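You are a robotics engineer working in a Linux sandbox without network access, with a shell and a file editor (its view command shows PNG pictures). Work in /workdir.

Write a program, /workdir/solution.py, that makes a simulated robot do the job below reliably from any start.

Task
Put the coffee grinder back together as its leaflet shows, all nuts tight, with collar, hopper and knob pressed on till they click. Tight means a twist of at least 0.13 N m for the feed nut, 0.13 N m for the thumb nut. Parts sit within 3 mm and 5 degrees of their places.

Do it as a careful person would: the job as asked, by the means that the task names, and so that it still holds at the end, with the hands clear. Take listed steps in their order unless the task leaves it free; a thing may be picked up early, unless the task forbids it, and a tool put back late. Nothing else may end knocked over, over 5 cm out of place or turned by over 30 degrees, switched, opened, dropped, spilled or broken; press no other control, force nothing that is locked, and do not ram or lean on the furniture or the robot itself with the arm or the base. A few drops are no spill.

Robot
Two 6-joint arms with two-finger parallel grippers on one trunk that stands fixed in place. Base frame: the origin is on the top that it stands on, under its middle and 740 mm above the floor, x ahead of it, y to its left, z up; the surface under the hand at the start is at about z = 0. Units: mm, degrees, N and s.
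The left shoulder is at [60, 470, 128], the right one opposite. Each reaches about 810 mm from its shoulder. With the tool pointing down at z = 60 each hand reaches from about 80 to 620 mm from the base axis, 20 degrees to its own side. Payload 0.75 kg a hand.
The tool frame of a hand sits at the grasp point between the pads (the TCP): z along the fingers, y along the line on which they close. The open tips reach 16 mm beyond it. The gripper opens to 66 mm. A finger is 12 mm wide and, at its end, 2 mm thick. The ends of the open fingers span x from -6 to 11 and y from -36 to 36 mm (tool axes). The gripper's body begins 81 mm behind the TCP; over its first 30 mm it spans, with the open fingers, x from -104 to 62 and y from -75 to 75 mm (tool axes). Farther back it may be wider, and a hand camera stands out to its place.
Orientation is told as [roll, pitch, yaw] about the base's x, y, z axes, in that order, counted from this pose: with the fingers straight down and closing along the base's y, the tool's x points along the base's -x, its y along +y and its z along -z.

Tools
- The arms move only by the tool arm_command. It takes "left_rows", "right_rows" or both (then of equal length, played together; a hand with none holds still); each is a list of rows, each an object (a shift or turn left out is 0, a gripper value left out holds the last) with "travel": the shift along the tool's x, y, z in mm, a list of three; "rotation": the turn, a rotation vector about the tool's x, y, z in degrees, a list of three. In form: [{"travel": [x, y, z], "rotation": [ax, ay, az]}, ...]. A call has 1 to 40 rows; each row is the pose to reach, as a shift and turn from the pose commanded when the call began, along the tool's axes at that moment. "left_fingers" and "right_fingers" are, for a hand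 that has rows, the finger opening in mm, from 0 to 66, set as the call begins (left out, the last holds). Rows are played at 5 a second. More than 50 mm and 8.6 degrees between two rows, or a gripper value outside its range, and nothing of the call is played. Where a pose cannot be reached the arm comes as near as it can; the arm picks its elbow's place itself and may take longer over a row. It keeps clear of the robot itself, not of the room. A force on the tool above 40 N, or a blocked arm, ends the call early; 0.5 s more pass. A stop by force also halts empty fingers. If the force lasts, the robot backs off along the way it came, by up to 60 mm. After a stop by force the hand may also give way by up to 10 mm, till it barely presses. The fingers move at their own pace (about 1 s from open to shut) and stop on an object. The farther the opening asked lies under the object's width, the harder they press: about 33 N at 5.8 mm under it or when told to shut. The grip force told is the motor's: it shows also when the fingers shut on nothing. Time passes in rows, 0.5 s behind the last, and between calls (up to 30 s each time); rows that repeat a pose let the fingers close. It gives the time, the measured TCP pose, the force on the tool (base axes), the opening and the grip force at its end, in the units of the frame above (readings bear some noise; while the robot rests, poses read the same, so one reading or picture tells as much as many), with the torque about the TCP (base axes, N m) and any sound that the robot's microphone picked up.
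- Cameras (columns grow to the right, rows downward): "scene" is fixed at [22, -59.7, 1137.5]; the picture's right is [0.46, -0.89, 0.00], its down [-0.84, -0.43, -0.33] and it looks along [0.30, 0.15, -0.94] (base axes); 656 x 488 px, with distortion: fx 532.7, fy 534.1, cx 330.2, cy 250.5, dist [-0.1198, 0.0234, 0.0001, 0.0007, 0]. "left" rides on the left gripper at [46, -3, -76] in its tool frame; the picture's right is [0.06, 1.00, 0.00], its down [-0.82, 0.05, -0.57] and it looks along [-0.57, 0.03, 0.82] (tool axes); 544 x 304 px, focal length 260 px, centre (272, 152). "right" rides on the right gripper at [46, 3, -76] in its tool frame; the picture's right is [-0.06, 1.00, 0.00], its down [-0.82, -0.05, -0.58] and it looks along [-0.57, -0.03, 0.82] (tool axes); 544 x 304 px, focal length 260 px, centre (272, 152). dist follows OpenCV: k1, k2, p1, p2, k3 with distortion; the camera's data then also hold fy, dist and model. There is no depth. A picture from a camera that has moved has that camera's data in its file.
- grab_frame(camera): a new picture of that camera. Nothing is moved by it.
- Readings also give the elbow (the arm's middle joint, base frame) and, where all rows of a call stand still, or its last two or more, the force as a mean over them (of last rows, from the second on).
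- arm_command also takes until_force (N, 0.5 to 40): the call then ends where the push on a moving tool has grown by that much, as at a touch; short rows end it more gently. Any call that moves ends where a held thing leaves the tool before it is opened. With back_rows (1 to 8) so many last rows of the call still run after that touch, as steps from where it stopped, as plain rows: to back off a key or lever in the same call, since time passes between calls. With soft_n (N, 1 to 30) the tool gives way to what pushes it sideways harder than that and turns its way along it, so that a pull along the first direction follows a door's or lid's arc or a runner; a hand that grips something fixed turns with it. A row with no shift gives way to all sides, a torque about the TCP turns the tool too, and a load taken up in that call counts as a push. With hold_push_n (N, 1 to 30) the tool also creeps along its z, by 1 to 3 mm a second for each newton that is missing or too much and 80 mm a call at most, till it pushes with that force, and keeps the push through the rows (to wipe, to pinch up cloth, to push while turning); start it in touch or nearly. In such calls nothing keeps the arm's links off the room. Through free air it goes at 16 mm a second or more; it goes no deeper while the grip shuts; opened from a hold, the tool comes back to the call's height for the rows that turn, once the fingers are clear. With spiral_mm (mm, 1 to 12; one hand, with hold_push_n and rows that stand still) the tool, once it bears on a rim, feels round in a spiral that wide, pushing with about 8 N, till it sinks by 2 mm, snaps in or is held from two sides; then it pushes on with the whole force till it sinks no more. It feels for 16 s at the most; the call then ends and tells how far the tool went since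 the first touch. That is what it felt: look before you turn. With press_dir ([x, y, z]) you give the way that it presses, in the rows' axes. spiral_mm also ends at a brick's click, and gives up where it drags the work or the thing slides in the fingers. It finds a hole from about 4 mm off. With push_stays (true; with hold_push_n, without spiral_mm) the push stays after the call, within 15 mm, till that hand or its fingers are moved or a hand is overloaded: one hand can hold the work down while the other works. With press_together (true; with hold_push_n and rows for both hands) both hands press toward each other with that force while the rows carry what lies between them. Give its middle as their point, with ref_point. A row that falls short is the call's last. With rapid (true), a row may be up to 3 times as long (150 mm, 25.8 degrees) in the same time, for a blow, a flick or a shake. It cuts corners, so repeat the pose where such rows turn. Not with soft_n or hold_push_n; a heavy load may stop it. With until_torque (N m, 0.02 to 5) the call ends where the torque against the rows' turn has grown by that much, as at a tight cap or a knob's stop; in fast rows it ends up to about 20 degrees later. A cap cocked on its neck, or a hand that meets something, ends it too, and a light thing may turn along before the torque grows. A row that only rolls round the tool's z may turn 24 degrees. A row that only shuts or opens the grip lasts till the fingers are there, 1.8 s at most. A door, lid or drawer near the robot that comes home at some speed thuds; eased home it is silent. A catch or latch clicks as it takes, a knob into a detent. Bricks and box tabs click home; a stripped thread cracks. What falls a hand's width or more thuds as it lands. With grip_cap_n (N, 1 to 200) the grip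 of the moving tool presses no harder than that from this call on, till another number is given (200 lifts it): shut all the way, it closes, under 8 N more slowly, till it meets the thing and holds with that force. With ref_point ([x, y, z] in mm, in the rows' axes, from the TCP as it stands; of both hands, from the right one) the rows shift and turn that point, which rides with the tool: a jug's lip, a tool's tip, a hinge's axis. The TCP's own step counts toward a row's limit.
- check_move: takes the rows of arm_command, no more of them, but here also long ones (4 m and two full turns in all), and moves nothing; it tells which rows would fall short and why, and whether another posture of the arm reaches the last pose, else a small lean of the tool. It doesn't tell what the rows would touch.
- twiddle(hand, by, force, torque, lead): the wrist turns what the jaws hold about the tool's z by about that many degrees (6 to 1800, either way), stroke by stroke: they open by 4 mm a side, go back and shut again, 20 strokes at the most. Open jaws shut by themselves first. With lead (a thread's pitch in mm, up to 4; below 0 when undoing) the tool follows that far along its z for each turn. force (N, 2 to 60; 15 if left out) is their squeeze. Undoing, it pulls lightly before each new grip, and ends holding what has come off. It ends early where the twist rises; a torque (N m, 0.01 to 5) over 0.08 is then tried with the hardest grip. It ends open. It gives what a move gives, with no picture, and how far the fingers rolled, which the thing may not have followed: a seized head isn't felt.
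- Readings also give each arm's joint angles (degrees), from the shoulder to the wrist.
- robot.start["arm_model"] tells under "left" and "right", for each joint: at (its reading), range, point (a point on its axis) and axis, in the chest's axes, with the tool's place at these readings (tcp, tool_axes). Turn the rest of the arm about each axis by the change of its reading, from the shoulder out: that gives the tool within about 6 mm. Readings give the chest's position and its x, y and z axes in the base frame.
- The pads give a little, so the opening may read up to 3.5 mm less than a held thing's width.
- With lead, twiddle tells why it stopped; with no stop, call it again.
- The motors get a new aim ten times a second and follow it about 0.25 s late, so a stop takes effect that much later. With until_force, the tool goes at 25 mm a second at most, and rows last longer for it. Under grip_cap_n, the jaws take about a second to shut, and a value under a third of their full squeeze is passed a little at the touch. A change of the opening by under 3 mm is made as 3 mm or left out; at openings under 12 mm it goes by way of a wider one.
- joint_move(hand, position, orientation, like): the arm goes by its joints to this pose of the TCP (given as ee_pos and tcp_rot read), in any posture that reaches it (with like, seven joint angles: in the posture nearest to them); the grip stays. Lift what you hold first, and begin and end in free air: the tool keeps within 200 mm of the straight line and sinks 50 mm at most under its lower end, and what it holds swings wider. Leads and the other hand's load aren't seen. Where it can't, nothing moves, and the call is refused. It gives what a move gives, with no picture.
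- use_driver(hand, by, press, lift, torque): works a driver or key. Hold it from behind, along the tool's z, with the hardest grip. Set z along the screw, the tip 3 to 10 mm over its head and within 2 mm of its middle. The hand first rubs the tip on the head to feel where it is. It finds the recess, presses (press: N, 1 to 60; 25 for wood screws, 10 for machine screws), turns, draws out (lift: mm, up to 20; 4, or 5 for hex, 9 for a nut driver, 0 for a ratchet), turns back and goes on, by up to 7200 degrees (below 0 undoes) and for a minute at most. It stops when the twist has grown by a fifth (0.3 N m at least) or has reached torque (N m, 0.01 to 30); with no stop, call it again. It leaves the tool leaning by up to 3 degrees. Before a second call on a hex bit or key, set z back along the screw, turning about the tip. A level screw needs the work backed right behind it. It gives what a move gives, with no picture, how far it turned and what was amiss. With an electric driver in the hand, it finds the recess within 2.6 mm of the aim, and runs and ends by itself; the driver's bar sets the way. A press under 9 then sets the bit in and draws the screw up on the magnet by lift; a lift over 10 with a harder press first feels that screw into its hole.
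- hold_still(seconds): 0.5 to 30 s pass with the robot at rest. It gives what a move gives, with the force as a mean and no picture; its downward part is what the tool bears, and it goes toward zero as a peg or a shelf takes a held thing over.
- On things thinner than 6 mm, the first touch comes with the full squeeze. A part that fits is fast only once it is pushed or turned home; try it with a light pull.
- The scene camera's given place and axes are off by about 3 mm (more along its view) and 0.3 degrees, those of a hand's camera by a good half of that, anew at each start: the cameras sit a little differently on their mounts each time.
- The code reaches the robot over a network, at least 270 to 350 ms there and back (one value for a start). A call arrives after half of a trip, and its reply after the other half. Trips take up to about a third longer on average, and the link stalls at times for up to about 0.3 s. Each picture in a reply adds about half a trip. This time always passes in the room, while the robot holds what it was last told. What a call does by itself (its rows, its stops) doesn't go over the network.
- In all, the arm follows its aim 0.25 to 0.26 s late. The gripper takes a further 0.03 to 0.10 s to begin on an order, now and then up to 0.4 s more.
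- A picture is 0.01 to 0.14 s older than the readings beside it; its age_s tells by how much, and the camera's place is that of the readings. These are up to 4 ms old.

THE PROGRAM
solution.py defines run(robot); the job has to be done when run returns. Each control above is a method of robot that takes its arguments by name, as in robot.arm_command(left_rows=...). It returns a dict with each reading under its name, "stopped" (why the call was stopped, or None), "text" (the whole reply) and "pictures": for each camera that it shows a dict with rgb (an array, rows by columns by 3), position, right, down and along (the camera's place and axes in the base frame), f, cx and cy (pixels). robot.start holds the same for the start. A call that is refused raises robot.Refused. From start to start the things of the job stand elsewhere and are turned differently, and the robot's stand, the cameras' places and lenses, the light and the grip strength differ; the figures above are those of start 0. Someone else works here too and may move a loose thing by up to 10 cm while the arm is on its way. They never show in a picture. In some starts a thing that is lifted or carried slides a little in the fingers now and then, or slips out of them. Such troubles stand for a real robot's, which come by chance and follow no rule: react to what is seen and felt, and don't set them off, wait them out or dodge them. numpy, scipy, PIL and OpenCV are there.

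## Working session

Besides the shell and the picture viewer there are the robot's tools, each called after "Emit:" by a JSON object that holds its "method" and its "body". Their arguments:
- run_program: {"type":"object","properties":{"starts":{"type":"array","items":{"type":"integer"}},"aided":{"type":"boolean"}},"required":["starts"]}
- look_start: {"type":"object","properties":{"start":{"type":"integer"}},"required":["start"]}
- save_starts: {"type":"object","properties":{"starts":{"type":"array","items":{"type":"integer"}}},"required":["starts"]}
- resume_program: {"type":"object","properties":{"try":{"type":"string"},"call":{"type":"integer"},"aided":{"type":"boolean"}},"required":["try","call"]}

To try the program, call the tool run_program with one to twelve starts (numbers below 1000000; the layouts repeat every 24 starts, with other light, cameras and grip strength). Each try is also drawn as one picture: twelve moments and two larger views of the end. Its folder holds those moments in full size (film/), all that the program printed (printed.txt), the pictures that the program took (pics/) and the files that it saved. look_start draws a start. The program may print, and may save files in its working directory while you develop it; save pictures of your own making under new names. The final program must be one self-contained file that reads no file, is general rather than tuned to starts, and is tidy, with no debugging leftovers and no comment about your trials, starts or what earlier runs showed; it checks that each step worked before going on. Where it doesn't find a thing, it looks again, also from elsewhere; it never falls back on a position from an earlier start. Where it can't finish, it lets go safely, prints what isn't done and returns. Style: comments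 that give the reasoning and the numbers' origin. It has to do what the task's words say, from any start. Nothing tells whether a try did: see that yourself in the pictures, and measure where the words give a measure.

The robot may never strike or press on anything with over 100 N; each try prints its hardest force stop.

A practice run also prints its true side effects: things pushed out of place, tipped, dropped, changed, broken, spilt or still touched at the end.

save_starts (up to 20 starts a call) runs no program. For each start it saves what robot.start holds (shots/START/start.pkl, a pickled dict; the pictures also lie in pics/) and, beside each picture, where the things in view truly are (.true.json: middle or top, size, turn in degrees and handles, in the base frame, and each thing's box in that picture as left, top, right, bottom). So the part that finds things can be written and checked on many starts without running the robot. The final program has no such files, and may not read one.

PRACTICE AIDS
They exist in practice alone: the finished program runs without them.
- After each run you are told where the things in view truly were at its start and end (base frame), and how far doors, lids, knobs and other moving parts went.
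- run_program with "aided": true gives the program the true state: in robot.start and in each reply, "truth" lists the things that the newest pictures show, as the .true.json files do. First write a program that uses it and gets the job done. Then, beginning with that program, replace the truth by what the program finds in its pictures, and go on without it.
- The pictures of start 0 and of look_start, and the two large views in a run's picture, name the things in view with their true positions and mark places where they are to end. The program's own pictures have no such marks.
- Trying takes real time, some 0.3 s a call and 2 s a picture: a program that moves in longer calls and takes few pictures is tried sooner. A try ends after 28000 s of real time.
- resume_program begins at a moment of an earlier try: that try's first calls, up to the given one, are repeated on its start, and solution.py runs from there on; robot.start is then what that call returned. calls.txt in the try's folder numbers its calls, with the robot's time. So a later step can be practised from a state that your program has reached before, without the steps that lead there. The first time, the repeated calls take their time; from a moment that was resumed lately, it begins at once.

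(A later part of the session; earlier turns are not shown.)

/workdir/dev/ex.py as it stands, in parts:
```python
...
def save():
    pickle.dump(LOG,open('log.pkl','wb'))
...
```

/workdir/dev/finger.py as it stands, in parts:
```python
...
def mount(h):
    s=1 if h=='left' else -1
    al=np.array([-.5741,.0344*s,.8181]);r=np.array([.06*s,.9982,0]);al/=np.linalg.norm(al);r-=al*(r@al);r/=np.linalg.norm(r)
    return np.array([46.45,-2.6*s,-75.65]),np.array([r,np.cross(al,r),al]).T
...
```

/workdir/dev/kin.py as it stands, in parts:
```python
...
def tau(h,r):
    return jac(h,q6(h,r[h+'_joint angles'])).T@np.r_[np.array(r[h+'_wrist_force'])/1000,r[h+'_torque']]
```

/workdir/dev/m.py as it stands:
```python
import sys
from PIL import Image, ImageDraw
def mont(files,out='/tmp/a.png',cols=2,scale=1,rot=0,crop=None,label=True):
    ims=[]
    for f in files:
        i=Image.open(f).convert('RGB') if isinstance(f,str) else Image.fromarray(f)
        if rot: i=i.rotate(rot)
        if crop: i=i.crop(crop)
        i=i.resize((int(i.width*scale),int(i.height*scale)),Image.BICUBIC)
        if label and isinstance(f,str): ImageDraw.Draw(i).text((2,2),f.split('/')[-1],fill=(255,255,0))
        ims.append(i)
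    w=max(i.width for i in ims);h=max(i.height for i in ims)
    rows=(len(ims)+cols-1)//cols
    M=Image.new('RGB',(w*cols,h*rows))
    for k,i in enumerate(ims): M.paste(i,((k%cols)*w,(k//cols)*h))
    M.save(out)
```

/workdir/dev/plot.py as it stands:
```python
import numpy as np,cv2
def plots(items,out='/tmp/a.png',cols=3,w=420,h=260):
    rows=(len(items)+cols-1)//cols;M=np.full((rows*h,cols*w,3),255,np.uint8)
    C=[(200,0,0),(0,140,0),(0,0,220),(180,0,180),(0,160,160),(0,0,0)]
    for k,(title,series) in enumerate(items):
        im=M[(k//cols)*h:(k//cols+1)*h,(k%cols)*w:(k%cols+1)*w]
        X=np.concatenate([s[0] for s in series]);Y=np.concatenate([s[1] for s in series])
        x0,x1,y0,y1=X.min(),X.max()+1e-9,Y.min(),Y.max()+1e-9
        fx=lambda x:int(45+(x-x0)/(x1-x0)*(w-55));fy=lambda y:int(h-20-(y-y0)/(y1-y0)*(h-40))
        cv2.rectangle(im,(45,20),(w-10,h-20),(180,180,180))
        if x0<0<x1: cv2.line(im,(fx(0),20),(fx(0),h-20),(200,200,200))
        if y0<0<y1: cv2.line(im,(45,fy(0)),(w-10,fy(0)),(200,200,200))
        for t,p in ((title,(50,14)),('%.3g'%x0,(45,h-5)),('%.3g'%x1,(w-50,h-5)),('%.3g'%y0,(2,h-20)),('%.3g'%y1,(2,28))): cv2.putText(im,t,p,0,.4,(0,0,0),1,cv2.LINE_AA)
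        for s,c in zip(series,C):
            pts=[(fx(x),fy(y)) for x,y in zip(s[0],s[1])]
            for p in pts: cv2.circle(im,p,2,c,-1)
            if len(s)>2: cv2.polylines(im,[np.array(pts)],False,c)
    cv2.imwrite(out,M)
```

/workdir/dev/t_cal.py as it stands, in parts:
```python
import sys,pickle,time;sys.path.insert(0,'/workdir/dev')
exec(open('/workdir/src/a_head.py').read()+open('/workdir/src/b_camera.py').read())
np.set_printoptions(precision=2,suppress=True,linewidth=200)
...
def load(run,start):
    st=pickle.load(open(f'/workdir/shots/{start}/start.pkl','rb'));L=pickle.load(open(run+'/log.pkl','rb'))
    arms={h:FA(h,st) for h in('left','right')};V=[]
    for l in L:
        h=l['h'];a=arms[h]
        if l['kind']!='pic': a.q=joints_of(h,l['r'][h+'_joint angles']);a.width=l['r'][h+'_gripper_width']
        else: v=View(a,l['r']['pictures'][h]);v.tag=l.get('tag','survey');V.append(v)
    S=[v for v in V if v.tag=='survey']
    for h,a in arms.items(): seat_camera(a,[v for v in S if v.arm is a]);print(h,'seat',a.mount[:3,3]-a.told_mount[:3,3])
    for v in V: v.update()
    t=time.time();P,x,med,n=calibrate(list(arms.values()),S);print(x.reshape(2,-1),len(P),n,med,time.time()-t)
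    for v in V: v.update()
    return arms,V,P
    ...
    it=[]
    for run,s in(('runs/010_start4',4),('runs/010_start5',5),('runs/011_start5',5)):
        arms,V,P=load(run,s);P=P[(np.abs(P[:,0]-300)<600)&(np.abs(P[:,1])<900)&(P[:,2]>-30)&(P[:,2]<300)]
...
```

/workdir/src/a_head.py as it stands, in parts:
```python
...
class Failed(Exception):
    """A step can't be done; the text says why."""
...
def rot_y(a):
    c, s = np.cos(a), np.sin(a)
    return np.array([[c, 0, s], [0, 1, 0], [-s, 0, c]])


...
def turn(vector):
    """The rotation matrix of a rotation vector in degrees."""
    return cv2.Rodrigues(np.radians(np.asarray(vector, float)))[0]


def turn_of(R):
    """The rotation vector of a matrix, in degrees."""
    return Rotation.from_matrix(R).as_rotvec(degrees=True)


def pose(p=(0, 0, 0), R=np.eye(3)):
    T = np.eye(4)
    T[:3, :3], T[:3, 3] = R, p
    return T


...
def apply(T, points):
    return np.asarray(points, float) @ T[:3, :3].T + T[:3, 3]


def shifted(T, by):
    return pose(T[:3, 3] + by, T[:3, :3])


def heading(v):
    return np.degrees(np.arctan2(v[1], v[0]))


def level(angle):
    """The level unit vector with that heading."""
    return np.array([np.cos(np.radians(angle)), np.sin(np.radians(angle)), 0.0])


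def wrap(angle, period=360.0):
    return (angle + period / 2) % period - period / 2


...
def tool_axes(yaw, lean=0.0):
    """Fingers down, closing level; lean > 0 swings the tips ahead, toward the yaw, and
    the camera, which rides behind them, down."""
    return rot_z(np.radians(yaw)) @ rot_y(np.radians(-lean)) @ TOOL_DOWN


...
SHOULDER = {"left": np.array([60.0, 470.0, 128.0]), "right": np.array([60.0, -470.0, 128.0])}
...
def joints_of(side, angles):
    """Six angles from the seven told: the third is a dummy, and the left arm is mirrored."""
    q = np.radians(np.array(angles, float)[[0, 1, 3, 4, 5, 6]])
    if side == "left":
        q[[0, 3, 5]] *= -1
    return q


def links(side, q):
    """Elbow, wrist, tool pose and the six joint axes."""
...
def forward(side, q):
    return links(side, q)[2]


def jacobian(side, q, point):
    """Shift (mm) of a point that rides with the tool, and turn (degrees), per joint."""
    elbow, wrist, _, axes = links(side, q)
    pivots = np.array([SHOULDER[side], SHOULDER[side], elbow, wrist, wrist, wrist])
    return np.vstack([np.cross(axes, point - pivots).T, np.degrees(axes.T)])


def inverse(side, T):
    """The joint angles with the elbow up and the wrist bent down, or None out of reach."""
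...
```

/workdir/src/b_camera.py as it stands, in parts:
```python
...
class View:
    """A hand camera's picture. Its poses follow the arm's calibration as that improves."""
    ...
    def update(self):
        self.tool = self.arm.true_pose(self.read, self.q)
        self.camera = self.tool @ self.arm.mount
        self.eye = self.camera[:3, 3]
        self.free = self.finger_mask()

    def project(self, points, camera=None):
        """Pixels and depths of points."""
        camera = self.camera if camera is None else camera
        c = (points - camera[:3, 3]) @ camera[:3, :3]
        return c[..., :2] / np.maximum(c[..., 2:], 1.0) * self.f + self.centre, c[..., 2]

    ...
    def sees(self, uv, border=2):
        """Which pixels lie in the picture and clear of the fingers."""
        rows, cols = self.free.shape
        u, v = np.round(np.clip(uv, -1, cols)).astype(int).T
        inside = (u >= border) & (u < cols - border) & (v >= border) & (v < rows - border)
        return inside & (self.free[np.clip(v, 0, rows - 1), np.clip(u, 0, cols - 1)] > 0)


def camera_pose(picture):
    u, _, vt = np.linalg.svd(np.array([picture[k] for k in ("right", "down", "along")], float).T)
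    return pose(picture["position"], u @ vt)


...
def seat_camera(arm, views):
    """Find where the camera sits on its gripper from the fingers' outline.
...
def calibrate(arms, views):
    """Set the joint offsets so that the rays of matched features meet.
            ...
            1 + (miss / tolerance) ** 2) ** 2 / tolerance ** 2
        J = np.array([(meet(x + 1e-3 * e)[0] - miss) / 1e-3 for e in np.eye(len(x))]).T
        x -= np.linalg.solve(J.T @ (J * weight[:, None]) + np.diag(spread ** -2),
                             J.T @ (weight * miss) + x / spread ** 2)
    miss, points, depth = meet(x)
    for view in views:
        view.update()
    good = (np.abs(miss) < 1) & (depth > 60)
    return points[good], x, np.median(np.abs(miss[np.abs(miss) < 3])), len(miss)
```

View /tmp/a.png

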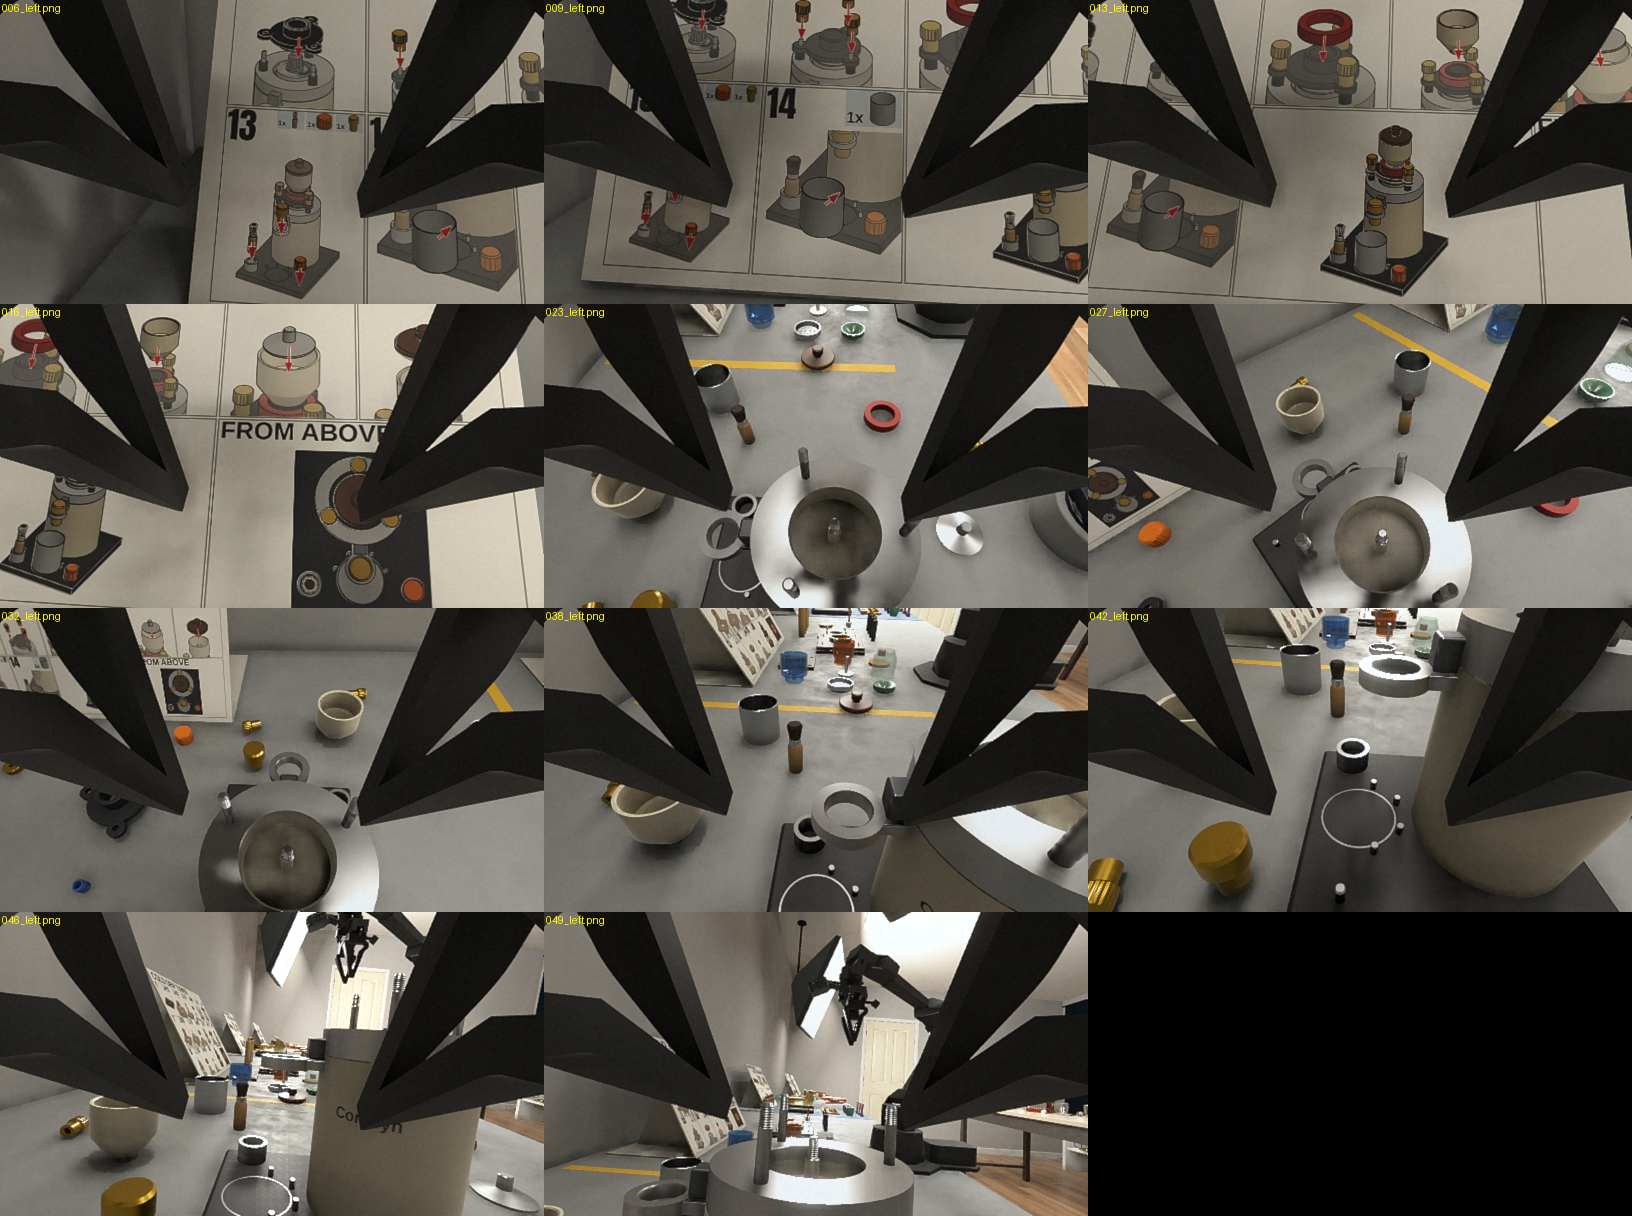

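```bash
cd /workdir; cat > dev/fit6.py <<'E'
import sys,pickle;sys.path.insert(0,'/workdir/dev')
exec(open('/workdir/src/a_head.py').read())
from plot import plots
np.set_printoptions(precision=3,suppress=True,linewidth=200)
D=[]
for run in ('010_start4','010_start5','007_start3','008_start1','006_start3'):
    try: L=pickle.load(open(f'runs/{run}/log.pkl','rb'))
    except Exception as e: print(run,e);continue
    n=0
    for l in L:
        if l['kind']=='pic': continue
        r=l['r'];h=l['h']
        if r['stopped']: break
        qc=inverse(h,pose(l['p'],l['R']))
        if qc is None: continue
        q=joints_of(h,r[h+'_joint angles']);T=forward(h,q);J=jacobian(h,q,T[:3,3])
        tau=J[:3].T@np.array(r[h+'_wrist_force'])/1000+np.radians(J[3:]).T@np.array(r[h+'_torque'])
        d=wrap(np.degrees(qc-q))
        if np.abs(d).max()>4: continue
        el,wr,_,_=links(h,q)
        D.append(np.r_[d,tau,np.hypot(*(wr-SHOULDER[h])[:2]),q,len(run)*0+['010_start4','010_start5','007_start3','008_start1','006_start3'].index(run),h=='left']);n+=1
    print(run,n)
D=np.array(D);np.save('/tmp/D.npy',D)
plots([('j%d'%j,[(D[D[:,-2]==k,j],D[D[:,-2]==k,6+j]) for k in range(5) if (D[:,-2]==k).any()]) for j in range(6)])
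E
python dev/fit6.py; python -c "
import pickle
L=pickle.load(open('/workdir/runs/010_start4/log.pkl','rb'))
print(L[4]['r']['text']); print([l for l in L if l['kind']=='pic'][0]['r']['text'])"
```

```text
010_start4 17
010_start5 32
007_start3 151
008_start1 27
006_start3 94
t: 9.0
left_ee_pos: [248.5, 430.5, 277.0]
left_tcp_rot: [-0.3, 4.9, -59.6]
left_wrist_force: [-5.2, 2.0, -7.9]
left_mean force: [-5.96, 2.63, -7.54]
left_torque: [-0.17, -0.32, -0.02]
left_gripper_width: 66.0
left_gripper_force: 0.1
left_joint angles: [15.2, -28.2, 0.0, 107.6, -3.4, 104.4, -45.1]
left_elbow: [-26.1, 493.0, 420.8]
right_ee_pos: [231.0, -429.2, 297.2]
right_tcp_rot: [-0.1, 1.0, 0.0]
right_wrist_force: [3.5, 2.2, 3.9]
right_mean force: [3.75, 2.2, 3.56]
right_torque: [0.0, 0.19, -0.02]
right_gripper_width: 66.0
right_gripper_force: 0.0
right_joint angles: [13.3, -32.1, 0.0, 106.0, 0.1, 107.1, 13.3]
right_elbow: [-46.3, -494.9, 414.0]
left joints allow a turn about the tool's z of: [130.0, -220.0]
chest position: [-0.1, 0.3, 127.9]
chest axes: [[1.0, 0.0, 0.0], [0.0, 1.0, 0.0], [0.0, 0.0, 1.0]]
head pan, tilt: [6.1, 53.5]
taken
```

View /tmp/a.png

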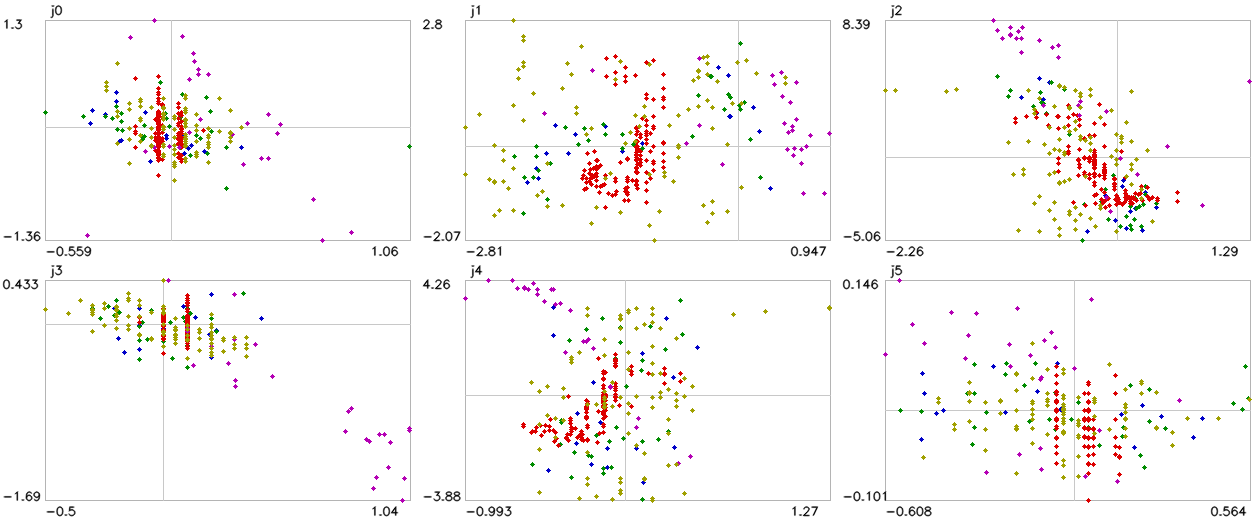

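```bash
cd /workdir; cat > dev/fit7.py <<'E'
import sys,pickle;sys.path.insert(0,'/workdir/dev')
exec(open('/workdir/src/a_head.py').read())
from plot import plots
D=np.load('/tmp/D.npy');D=D[D[:,-2]!=1]
q=D[:,13:19];X=[]
for a in q:
    e,w,T,_=links('left',a);s=SHOULDER['left'];u=level(np.degrees(a[0]));X.append([(e-s)@u,(w-s)@u,(T[:3,3]-s)@u])
X=np.array(X)
plots([('j1 vs tcp',[(X[:,2],-D[:,1])]),('j1 vs wrist+elbow',[(X[:,1]+.6*X[:,0],-D[:,1])]),('j2 vs fore',[(X[:,2]-X[:,0],-D[:,2])]),('j4',[(X[:,2]-X[:,1],-D[:,4])]),('j2 vs q2',[(np.degrees(q[:,2]),-D[:,2])]),('j3',[(np.degrees(q[:,3]),-D[:,3])])])
E
python dev/fit7.py; python - <<'E'
import sys;sys.path.insert(0,'/workdir/dev')
from m import mont
mont([f'/workdir/shots/{i}/pics/000_scene.png' for i in range(20)],'/tmp/b.png',cols=5,scale=0.55)
E
ls shots/0/pics
```

```text
000_left.json
000_left.png
000_left.true.json
000_right.json
000_right.png
000_right.true.json
000_scene.json
000_scene.png
000_scene.true.json
```

View /tmp/a.png

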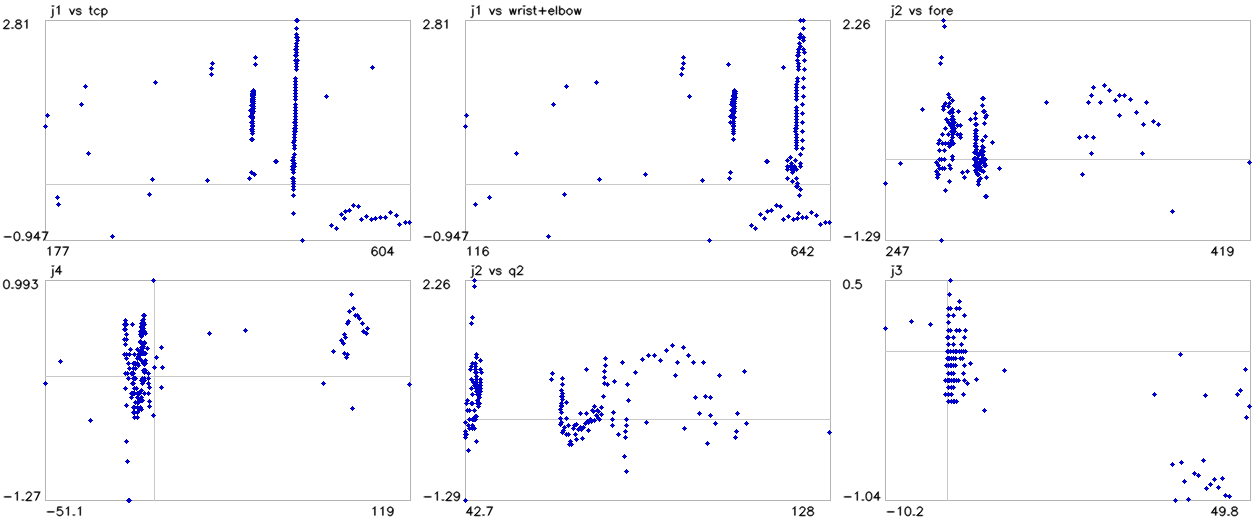

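View /tmp/b.png

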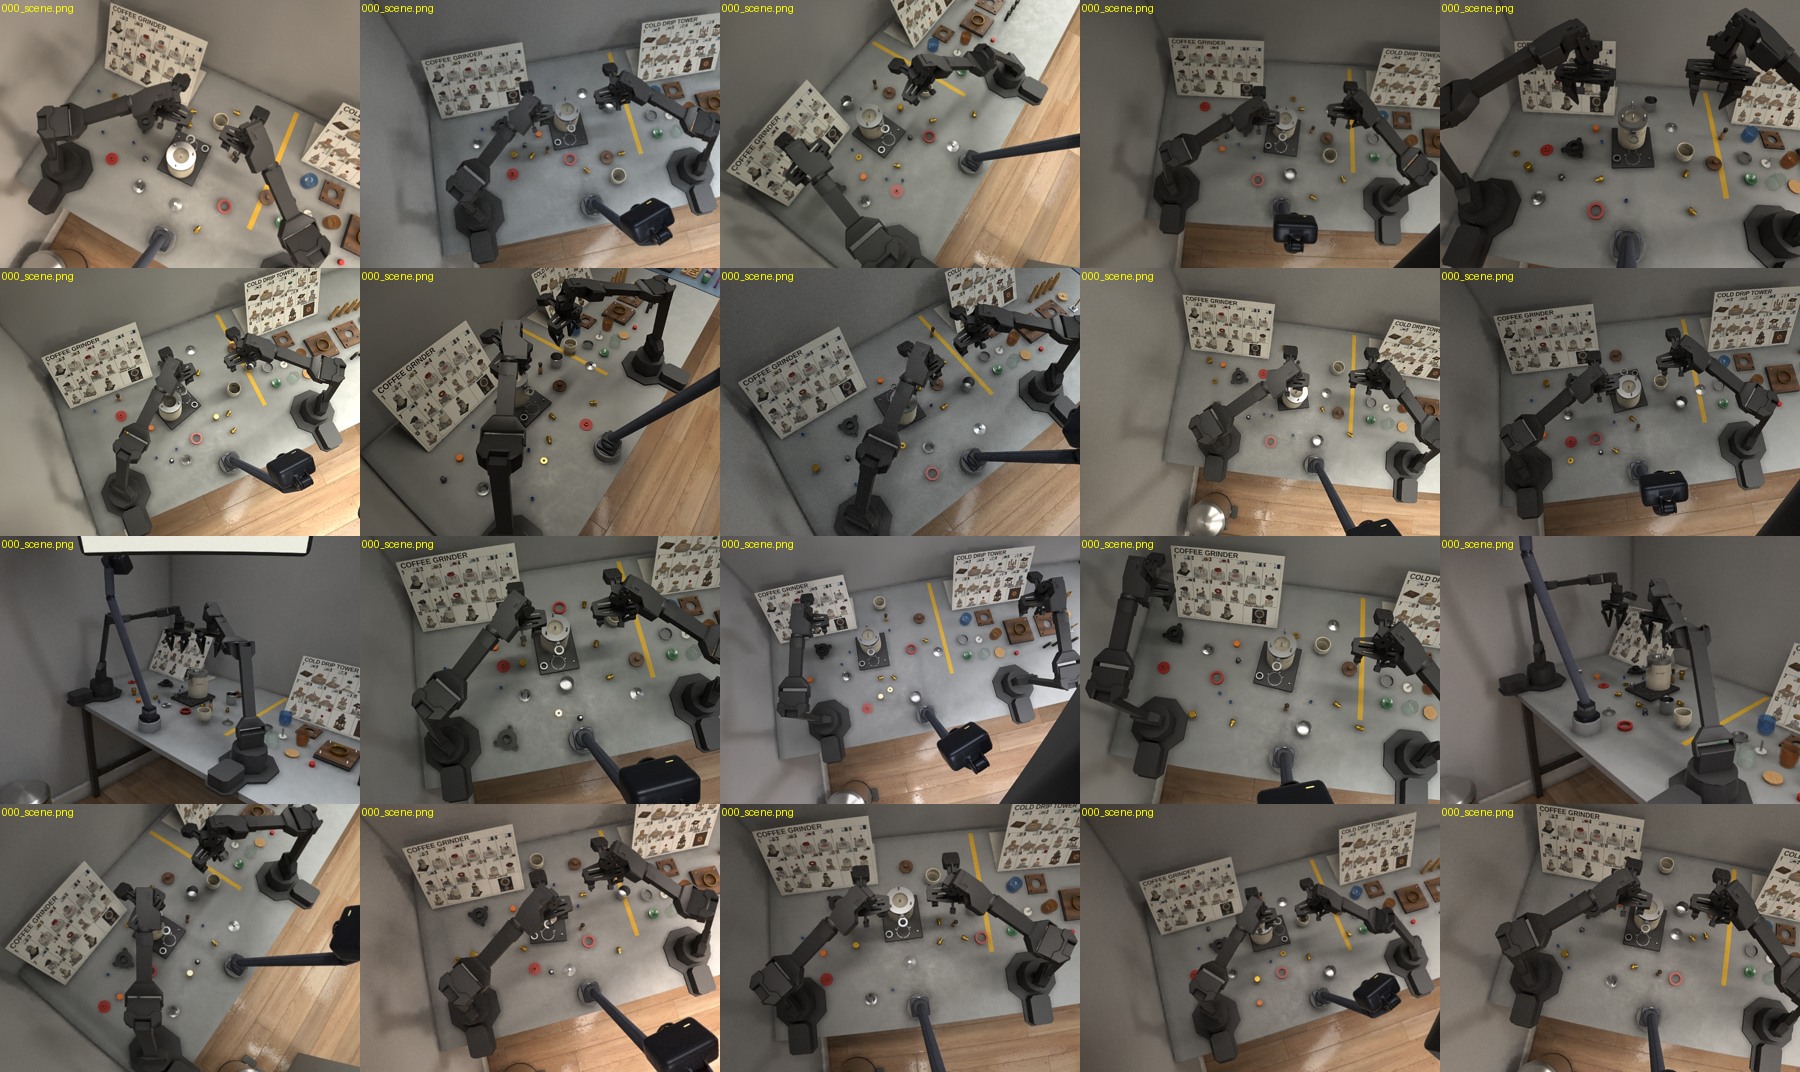

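```bash
cd /workdir; cat > src/c_room.py <<'E'

# ----------------------------------------------------------------- obstacles
# The robot is a cloud of balls (rows of x, y, z, radius); the room is upright cylinders
# (rows of x, y, radius, bottom, top) and boxes (pose of the middle, half sizes).


def ball_grid(xs, ys, zs, radius):
    return np.array([(x, y, z, radius) for x in xs for y in ys for z in zs], float)


# A finger's cross-sections along the tool's z: (z, x from, x to, y from, y to, ball).
FINGER_SECTIONS = ((15.5, -1.4, 8.8, 0, 2, 1), (11, -3, 9.6, 0.4, 4, 1.5),
                   (5, -5, 10.7, 1, 7, 2), (-2, -8, 12, 1.8, 10.5, 3),
                   (-10, -11, 13.5, 2.6, 14.5, 4), (-19, -14.5, 15.5, 3.5, 19, 5),
                   (-30, -18.5, 20, 4.7, 21, 6), (-43, -24, 27, 6, 24, 8),
                   (-57, -26, 30, 6, 26, 9), (-72, -26, 24, 6, 28, 10))
FINGER_BALLS = np.vstack([ball_grid(np.linspace(x0 + r, x1 - r, 4), (y0 + r, y1 - r), [z], r)
                          for z, x0, x1, y0, y1, r in FINGER_SECTIONS])
# The body, after the robot's data: rail, camera, the block across from it, motor.
BODY_BALLS = np.vstack([ball_grid([-10, 10], np.linspace(-58, 58, 6), [-97], 18),
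                        ball_grid([44], [-6, 6], [-92], 19),
                        ball_grid([-86, -64, -42], [-10, 10], [-100, -116], 20),
                        ball_grid([0], [0], [-125, -160, -195], 38)])


def hand_balls(width):
    fingers = [(FINGER_BALLS + [0, width / 2, 0, 0]) * [1, side, 1, 1] for side in (-1, 1)]
    return np.vstack(fingers + [BODY_BALLS])


def moved(T, balls):
    return np.column_stack([apply(T, balls[:, :3]), balls[:, 3]])


def arm_balls(side, q, riding):
    """The forearm, and the balls that ride with the tool, in the base frame."""
    elbow, wrist, T, _ = links(side, q)
    forearm = elbow + np.outer(np.linspace(0, 1, 7), wrist - elbow)
    return np.vstack([np.column_stack([forearm, np.full(7, 38.0)]), moved(T, riding)])


class Solids:
    def __init__(self, cylinders=(), boxes=()):
        self.cylinders = np.array(cylinders, float).reshape(-1, 5)
        self.boxes = list(boxes)

    def __add__(self, other):
        return Solids(np.vstack([self.cylinders, other.cylinders]), self.boxes + other.boxes)

    def gaps(self, balls):
        """Each ball's distance to the nearest solid, below zero where they overlap."""
        gap = np.full(len(balls), 500.0)
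        if len(self.cylinders):
            x, y, radius, bottom, top = self.cylinders.T
            out = np.hypot(balls[:, :1] - x, balls[:, 1:2] - y) - radius
            up = np.maximum(bottom - balls[:, 2:3], balls[:, 2:3] - top)
            gap = np.where((out > 0) & (up > 0), np.hypot(out, up), np.maximum(out, up)).min(1)
        for T, half in self.boxes:
            d = np.abs((balls[:, :3] - T[:3, 3]) @ T[:3, :3]) - half
            gap = np.minimum(gap, np.linalg.norm(np.maximum(d, 0), axis=1)
                             + np.minimum(d.max(1), 0))
        return gap - balls[:, 3]
E
cat > src/d_arm.py <<'E'

# ---------------------------------------------------------------------- arms

# Joint ranges with a few degrees to spare. The elbow is kept off straight (11 degrees)
# and the wrist off its singularity (0), where the arm would swing round.
LOWEST = np.radians([-170, -95, 27, -170, 14, -170])
HIGHEST = np.radians([170, 67, 165, 170, 121, 170])
# Friction: how far each joint stops short of its command, from moves back and forth.
PLAY = np.radians([0.08, 0.85, 0.25, 0.1, 0.12, 0.1])


class Stopped(Failed):
    """A move ended early."""


def sag(side, q):
    """How far the joints hang beyond their command; fitted to free moves."""
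    reach = np.hypot(*(forward(side, q)[:2, 3] - SHOULDER[side][:2]))
    return np.radians([0, 0.17 + 0.0019 * reach, 0.4, 0, 0, 0])


def between(a, b, t):
    """The pose that share of the way from a to b."""
    return pose(a[:3, 3] + t * (b[:3, 3] - a[:3, 3]),
                turn(t * turn_of(b[:3, :3] @ a[:3, :3].T)) @ a[:3, :3])


def joint_line(stops):
    """Joint angles every 2 degrees along straight joint moves through these stops."""
    return np.vstack([stops[0]] + [
        np.linspace(a, b, 2 + int(np.degrees(np.abs(b - a).max()) / 2))[1:]
        for a, b in zip(stops, stops[1:])])


class Arm:
    """One arm. All poses given to it are true ones, not those of its readings."""

    def __init__(self, robot, side):
        self.robot, self.side = robot, side
        self.offset = np.zeros(6)  # true minus read joint angles
        self.lag = np.zeros(6)     # the share of PLAY taken up, from the last motion
        self.load = np.zeros((0, 4))  # what the hand holds, as balls in the tool frame
        self.take(robot.start)
        self.told_mount = inv(self.read) @ camera_pose(robot.start["pictures"][side])
        self.mount = self.told_mount.copy()

    # ---- readings

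    def take(self, reply):
        def value(name):
            return reply[f"{self.side}_{name}"]

        turned = Rotation.from_euler("xyz", value("tcp_rot"), degrees=True).as_matrix()
        self.read = pose(value("ee_pos"), turned @ TOOL_DOWN)
        # The pose is told more finely than the joints are.
        told, solved = joints_of(self.side, value("joint angles")), inverse(self.side, self.read)
        self.q = solved if solved is not None and np.abs(solved - told).max() < 0.02 else told
        self.width, self.force = value("gripper_width"), np.array(value("wrist_force"))
        self.reply = reply
        return reply

    def true_pose(self, read, q):
        return forward(self.side, q + self.offset) @ inv(forward(self.side, q)) @ read

    @property
    def tool(self):
        return self.true_pose(self.read, self.q)

    @property
    def joints(self):
        return self.q + self.offset

    def look(self):
        return View(self, self.robot.grab_frame(camera=self.side)["pictures"][self.side])

    # ---- planning

    def solve(self, T):
        """True joint angles for a pose, or None where the arm can't take it."""
        q = inverse(self.side, T)
        if q is None or (q - self.offset < LOWEST).any() or (q - self.offset > HIGHEST).any():
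            return None
        return q

    def gap(self, q, solids, width=None, load=None, floor=0.0):
        """The room left round the arm; floor is added to that over the table."""
        riding = np.vstack([hand_balls(self.width if width is None else width),
                            self.load if load is None else load])
        balls = arm_balls(self.side, q, riding)
        return min(solids.gaps(balls).min(), (balls[:, 2] - balls[:, 3]).min() + floor)

    def raised(self, q, height):
        """The arm with its wrist that much higher, drawn in where it has to be."""
        T = forward(self.side, q)
        inward = -level(np.degrees(q[0]))
        for back in range(0, 301, 20):
            found = inverse(self.side, shifted(T, height * UP + back * inward))
            if found is not None and found[2] > min(q[2], np.radians(45)):
                return np.clip(found, LOWEST, HIGHEST)
        return q

    def route(self, goal, solids, width):
        """A joint path with 25 mm of room, or as much as its two ends leave."""
        start = self.joints
        ends = [self.gap(q, solids, width) for q in (start, goal)]
        best = -np.inf, None
        for first, last in sorted(itertools.product((0, 40, 90, 150, 220, 300), repeat=2), key=sum):
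            path = joint_line([start, self.raised(start, first) if first else start,
                               self.raised(goal, last) if last else goal, goal])
            tips = np.array([forward(self.side, q)[:3, 3] for q in path])
            along = np.r_[0, np.cumsum(np.linalg.norm(np.diff(tips, axis=0), axis=1))]
            # The room asked for grows away from the ends, where the arm is fast.
            need = np.minimum(25, np.minimum(ends[0] - 2 + 0.15 * along,
                                             ends[1] - 2 + 0.15 * (along[-1] - along)))
            worst = np.inf
            for q, room in zip(path, need):
                worst = min(worst, self.gap(q, solids, width) - room)
                if worst < best[0]:
                    break
            if worst >= 0:
                return path
            best = max(best, (worst, path), key=lambda b: b[0])
        if best[0] < -12:
            raise Failed(f"the {self.side} arm finds no free way")
        return best[1]

    # ---- moving

    def command(self, rows, fingers=None, **options):
        options[f"{self.side}_rows"] = rows
        if fingers is not None:
            options[f"{self.side}_fingers"] = float(np.clip(fingers, 0, 66))
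        return self.take(self.robot.arm_command(**options))

    def rows_through(self, path):
        """Rows that bring the joints to these true angles, allowing for sag and friction."""
        q = self.q
        start = inv(forward(self.side, q - sag(self.side, q) + self.lag * PLAY))
        rows = []
        for wanted in np.asarray(path) - self.offset:
            moving = np.abs(wanted - q) > np.radians(0.04)
            self.lag = np.where(moving, np.sign(wanted - q), self.lag)
            q = np.where(moving, wanted, q)
            step = start @ forward(self.side, wanted - sag(self.side, wanted) + self.lag * PLAY)
            rows.append({"travel": step[:3, 3].tolist(),
                         "rotation": turn_of(step[:3, :3]).tolist()})
        return rows

    def follow(self, path, fingers=None, pace=1.0, **options):
        """Run along a dense joint path, easing in and out."""
        poses = [forward(self.side, q) for q in path]
        # At full pace a row takes 28 mm, 5.5 degrees of turn or 6 of a joint, which
        # leaves room under the robot's limits for taking up the play.
        effort = np.cumsum([0] + [
            max(np.linalg.norm(b[:3, 3] - a[:3, 3]) / 28,
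                np.linalg.norm(turn_of(b[:3, :3] @ a[:3, :3].T)) / 5.5,
                np.degrees(np.abs(qb - qa).max()) / 6, 1e-6) / pace
            for a, b, qa, qb in zip(poses, poses[1:], path, path[1:])])
        steps = np.r_[0.5, np.ones(max(0, int(np.ceil(effort[-1] - 1.3)))), 0.6, 0.2]
        marks = np.cumsum(steps) / steps.sum() * effort[-1]
        stops = np.column_stack([np.interp(marks, effort, joint) for joint in np.transpose(path)])
        # 30 rows turn by less than half a circle, so their rotation vectors don't wrap.
        for part in np.array_split(stops, -(-len(stops) // 30)):
            reply = self.command(self.rows_through(part), fingers, **options)
            fingers = None
            if reply["stopped"]:
                self.lag[:] = 0
                raise Stopped(reply["stopped"])

    def travel(self, T, solids, fingers=None):
        """Go to a pose round the obstacles."""
        goal = self.solve(T)
        if goal is None:
            raise Failed(f"a pose is out of the {self.side} arm's reach")
        self.follow(self.route(goal, solids, max(self.width, fingers or 0)), fingers)

    def line(self, T, fingers=None, pace=0.6, **options):
        """Go straight to a pose."""
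        start = self.tool
        count = 2 + int(np.linalg.norm(T[:3, 3] - start[:3, 3]) / 5
                        + np.linalg.norm(turn_of(T[:3, :3] @ start[:3, :3].T)) / 3)
        path = [inverse(self.side, between(start, T, t)) for t in np.linspace(0, 1, count)[1:]]
        if any(q is None for q in path):
            raise Failed(f"a line leaves the {self.side} arm's reach")
        self.follow(np.unwrap([self.joints] + path, axis=0), fingers, pace, **options)

    def settle(self, T, point=(0, 0, 16), side=0.4, height=1.0, angle=0.7, tries=6):
        """Creep to a pose till a point of the tool is within these tolerances of it."""
        scale = 1 / np.array([side, side, height, angle, angle, 2 * angle])
        for _ in range(tries):
            now = self.tool
            at = apply(now, point)
            error = scale * np.r_[apply(T, point) - at, turn_of(T[:3, :3] @ now[:3, :3].T)]
            if max(np.hypot(*error[:2]), abs(error[2]), np.hypot(*error[3:5]), abs(error[5])) < 1:
                return True
            J = scale[:, None] * jacobian(self.side, self.joints, at)
            step = np.linalg.solve(J.T @ J + 400 * np.eye(6), J.T @ error)
            if step[1] * self.lag[1] < 0:
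                # Turning the shoulder back costs twice its play, which is not known well;
                # the other joints do it where they can.
                K = J * [1, 0, 1, 1, 1, 1]
                other = np.linalg.solve(K.T @ K + 400 * np.eye(6), K.T @ error)
                if np.linalg.norm(K @ other - error) < 0.7:
                    step = other
            reply = self.command(self.rows_through([self.joints + step]) * 2)
            if reply["stopped"]:
                raise Stopped(reply["stopped"])
        return False

    def fingers(self, width, **options):
        return self.command([{"travel": [0, 0, 0]}] * 3, width, **options)

    def aim(self, target, distance, R, off=24.0):
        """The pose in which the camera sees a target that far away, that many degrees off
        the tool's z: at 24 it shows between the open fingers."""
        ray = R @ [-np.sin(np.radians(off)), 0, np.cos(np.radians(off))]
        return pose(target - distance * ray - R @ self.mount[:3, 3], R)
E
cat > dev/build.py <<'E'
import glob
src=''.join(open(f).read() for f in sorted(glob.glob('/workdir/src/*.py')))
open('/workdir/dev/prog.py','w').write(src)
E
cat > dev/rec.py <<'E'
"""Recording wrapper round the robot (development only)."""
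import pickle,numpy as np
class Rec:
    def __init__(s,robot):
        s._r=robot;s.log=[];s.n=0;s.Refused=robot.Refused;s.start=robot.start;s.tag=None
    def __getattr__(s,name):
        if name.startswith('_'): raise AttributeError(name)
        f=getattr(s._r,name)
        def call(**k):
            r=f(**k);s.n+=1
            s.log.append(dict(n=s.n,name=name,k=k,tag=s.tag,r={a:b for a,b in r.items() if a!='pictures'}))
            return r
        return call
    def __getstate__(s): return {'n':s.n}
    def __setstate__(s,d): s.__dict__.update(d)
    def save(s): pickle.dump(s.log,open('log.pkl','wb'))
E
python - <<'E'
import re
p='/workdir/src/b_camera.py';s=open(p).read()
s=s.replace("    return points[good], x, np.median(np.abs(miss[np.abs(miss) < 3])), len(miss)\n","    return points[good]\n")
open(p,'w').write(s.rstrip()+'\n')
E
python dev/build.py; python - <<'E'
import json
for s in (0,5,12,9):
    T={}
    for c in ('scene','left','right'):
        for t in json.load(open(f'/workdir/shots/{s}/pics/000_{c}.true.json'))['things']: T[(t['name'],*t['centre'])]=t
    print(s,[(k[0],int(k[1]),int(k[2])) for k in T])
E
```

```text
0 [('grinder motor base', 315, 67), ('thrust washer', 423, 463), ('burr carrier', 177, 326), ('lower burr', 132, 170), ('die spring', 276, 280), ('die spring', 409, 538), ('die spring', 256, 418), ('upper burr holder', 382, 274), ('bean guard', 135, 15), ('hopper lid', 318, -289), ('grounds spout', 443, 114), ('cleaning brush', 406, -103), ('dosing cup', 465, -178), ('feed nut', 237, 204), ('thumb nut', 591, -40), ('thumb nut', 511, 128)]
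5 [('grinder motor base', 340, 116), ('thrust washer', 314, 375), ('burr carrier', 395, 370), ('lower burr', 89, 171), ('die spring', 463, 476), ('upper burr holder', 543, 83), ('bean guard', 582, -66), ('hopper lid', 502, -264), ('grounds spout', 211, -29), ('cleaning brush', 472, 348), ('dosing cup', 381, -291), ('feed nut', 111, 232), ('thumb nut', 127, -79), ('thumb nut', 451, -47), ('thumb nut', 208, -92), ('grind collar', 160, 91)]
12 [('grinder motor base', 372, 203), ('thrust washer', 158, 149), ('burr carrier', 88, 276), ('lower burr', 269, 353), ('die spring', 390, 319), ('upper burr holder', 433, 463), ('bean guard', 306, -131), ('hopper lid', 506, -73), ('grounds spout', 128, 199), ('cleaning brush', 533, 100), ('dosing cup', 92, 36), ('feed nut', 387, 613), ('thumb nut', 214, 120), ('thumb nut', 377, -78), ('thumb nut', 224, 185), ('grind collar', 344, 4)]
9 [('grinder motor base', 372, 7), ('thrust washer', 84, 285), ('burr carrier', 167, 277), ('lower burr', 292, 278), ('die spring', 314, 408), ('die spring', 378, 442), ('upper burr holder', 443, 246), ('bean guard', 338, -337), ('hopper lid', 553, 33), ('grounds spout', 444, 365), ('cleaning brush', 187, -20), ('dosing cup', 274, -226), ('feed nut', 104, 151), ('thumb nut', 392, 139), ('thumb nut', 236, -3), ('thumb nut', 103, 88)]
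```

```bash
cd /workdir; cat > dev/cover.py <<'E'
import sys,pickle;sys.path.insert(0,'/workdir/dev')
from prog import *
st=pickle.load(open('/workdir/shots/5/start.pkl','rb'))
class R: start=st
arms={h:Arm(R,h) for h in('left','right')}
SURVEY={'left':((280,420),(370,240),(180,230),(270,70)),'right':((380,-210),(190,-170),(280,-30))}
TURNS=((-120,5),(-65,-15),(-10,10),(45,-12),(100,12))
X,Y=np.meshgrid(np.arange(620,30,-10),np.arange(660,-380,-10),indexing='ij');P=np.stack([X,Y,X*0+10],-1).reshape(-1,3).astype(float)
def cover(SURVEY):
  cnt=np.zeros(len(P));n=0
  for h,a in arms.items():
    for k,(x,y) in enumerate(SURVEY[h]):
        out=heading(np.array([x,y])-SHOULDER[h][:2])
        for t,l in TURNS:
            T=pose((x,y,270),tool_axes(out+t*(1 if h=='right' else -1),l));q=a.solve(T)
            if q is None: print('no',h,x,y,t,l);continue
            v=View(a,st['pictures'][h]);uv,d=v.project(P,T@a.mount);n+=1
            e=(T@a.mount)[:3,3]
            ok=v.sees(uv,8)&(d>50)&(np.linalg.norm(P-e,axis=1)<520)
            for t_ in np.linspace(0,.42,12): ok&=np.hypot(*((P+(e-P)*t_)[:,:2]-[385,100]).T)>55
            cnt+=ok
  return cnt,n
cnt,n=cover(SURVEY);print(n,[(cnt<k).mean().round(2) for k in(1,2,3,4)])
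im=cv2.applyColorMap(np.uint8(np.clip(cnt.reshape(X.shape)*32,0,255)),cv2.COLORMAP_JET)
v=View(arms['left'],st['pictures']['left']);o=(v.rgb*(0.4+0.6*v.free[...,None])+(1-v.free[...,None])*[90,0,0]).astype(np.uint8)
cv2.imwrite('/tmp/a.png',np.hstack([cv2.resize(im,(528,304),interpolation=0),o[...,::-1]]))
E
python dev/cover.py
```

```text
no right 280 -30 -120 5
no right 280 -30 -65 -15
no right 280 -30 45 -12
no right 280 -30 100 12
31 [np.float64(0.02), np.float64(0.06), np.float64(0.14), np.float64(0.25)]
```

View /tmp/a.png

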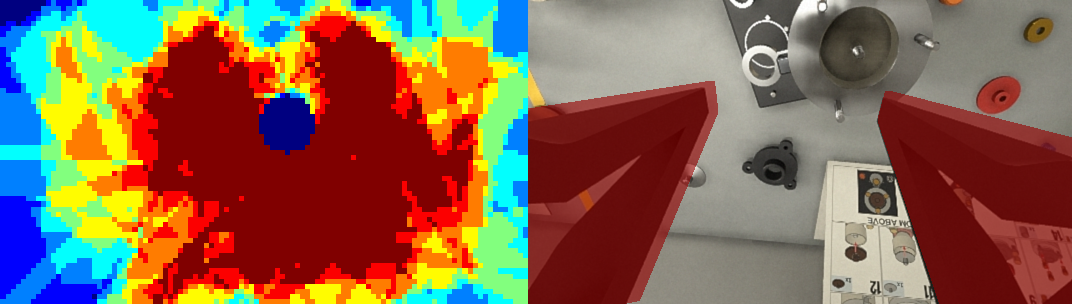

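```bash
cd /workdir; cat > dev/common.py <<'E'
import sys,pickle,time,os;sys.path.insert(0,'/workdir/dev')
from prog import *
from rec import Rec
np.set_printoptions(precision=2,suppress=True,linewidth=200)
def survey0(arms,solids,truth=None):
    SURVEY={'left':((250,440),(430,300),(180,240),(290,100)),'right':((280,-280),(400,-170),(190,-150))}
    TURNS=((-120,5),(-65,-15),(-10,10),(45,-12),(100,12))
    V=[]
    for h,a in arms.items(): a.travel(park(h),solids)
    for h,a in arms.items():
        for k,(x,y) in enumerate(SURVEY[h]):
            out=heading(np.array([x,y])-SHOULDER[h][:2])
            for t,l in TURNS[::1 if k%2 else -1]:
                T=pose((x,y,270),tool_axes(out+t*(1 if h=='right' else -1),l))
                if a.solve(T) is None: continue
                a.travel(T,solids);r=a.robot.grab_frame(camera=h);v=View(a,r['pictures'][h]);v.tag='survey';v.truth=r.get('truth');V.append(v)
        a.travel(park(h),solids)
    for h,a in arms.items(): seat_camera(a,[v for v in V if v.arm is a])
    for v in V: v.update()
    P=calibrate(list(arms.values()),V)
    return V,P
def park(h): return pose((250,410 if h=='left' else -470,310),tool_axes(0))
E
cat > solution.py <<'E'
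import sys; sys.path.insert(0,'/workdir/dev')
from common import *
P={'left':[('washer',314,375,4),('carrier',395,370,6),('spring',463,476,8),('brush',472,348,34),('knob',291,252,10),('feed',111,232,13),('burr',89,171,4),('collar',160,91,7),('spout',211,-29,21)],
 'right':[('holder',543,83,17),('lid',502,-264,15),('cup',381,-291,28),('hopper',327,-177,25),('nut',451,-47,10),('guard',582,-66,11),('nut',208,-92,10),('nut',127,-79,10)]}
def run(robot):
    robot=Rec(robot);arms={h:Arm(robot,h) for h in('left','right')}
    leaf=pose((600,400,130),rot_y(np.radians(30)))
    cyl=[(0,0,55,0,120),(0,0,30,0,1200),(372,116,56,0,178),(300,116,22,0,135)]+[(x,y,32,0,max(2*z,20)) for h in P for _,x,y,z in P[h]]
    solids=Solids(cyl,[(leaf,(5,220,155)),(pose((340,116,6)),(92,78,6))])
    V,pts=survey0(arms,solids)
    for h,a in arms.items(): print(h,np.degrees(a.offset))
    def shot(a,tag,T):
        a.travel(T,solids);a.command([{'travel':[0,0,0]}]*2);v=a.look();v.tag=tag;V.append(v)
    def best(a,tgt,want,d,lean,off=24):
        c=[]
        for yaw in range(-180,180,10):
            T=a.aim(np.array(tgt,float),d,tool_axes(yaw,lean),off);q=a.solve(T)
            if q is not None and a.gap(q,solids,floor=8)>14 and T[1,3]<500: c.append((abs(wrap(yaw-want)),yaw,T))
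        return min(c,key=lambda c:c[0])[2] if c else None
    try:
      for h,a in arms.items():
        for name,x,y,z in P[h]:
            out=heading(np.array([x,y])-SHOULDER[h][:2])
            for dy,lean,d,off in ((0,-20,125,22),(70,5,125,24),(-70,25,125,26),(0,45,135,30),(30,55,150,30)):
                for extra in (0,20,45):
                    T=best(a,(x,y,z),out+dy,d+z*.6+extra,lean,off)
                    if T is not None: shot(a,name,T);break
        for tgt,d,views in (((372,116,150),150,((0,-20),(60,-10),(-60,-10),(120,0),(-120,0),(0,20),(40,35),(-40,35),(0,55))),((300,116,60),200,((60,0),(-60,0),(30,20),(-30,20),(90,25),(-90,25),(-50,45),(50,45))),((340,116,30),300,((0,0),(90,0),(-90,0),(180,0)))):
            out=heading(np.array(tgt[:2])-SHOULDER[h][:2])
            for dy,lean in views:
                T=best(a,tgt,out+dy,d,lean)
                if T is not None: shot(a,'base',T)
        a.travel(park(h),solids)
      L,R=arms['left'],arms['right']
      R.travel(pose((300,-90,400),tool_axes(90,50)),solids)
      for yaw in (0,-45,-90,-135,-180):
        L.travel(pose((300,200,290),tool_axes(yaw)),solids);v=R.look();v.tag='gripper';v.other=L.tool;V.append(v)
    finally:
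        pickle.dump((arms,V,pts),open('views.pkl','wb'));robot.save();print(robot.n,len(V))
E
```

```text
(no output)
```

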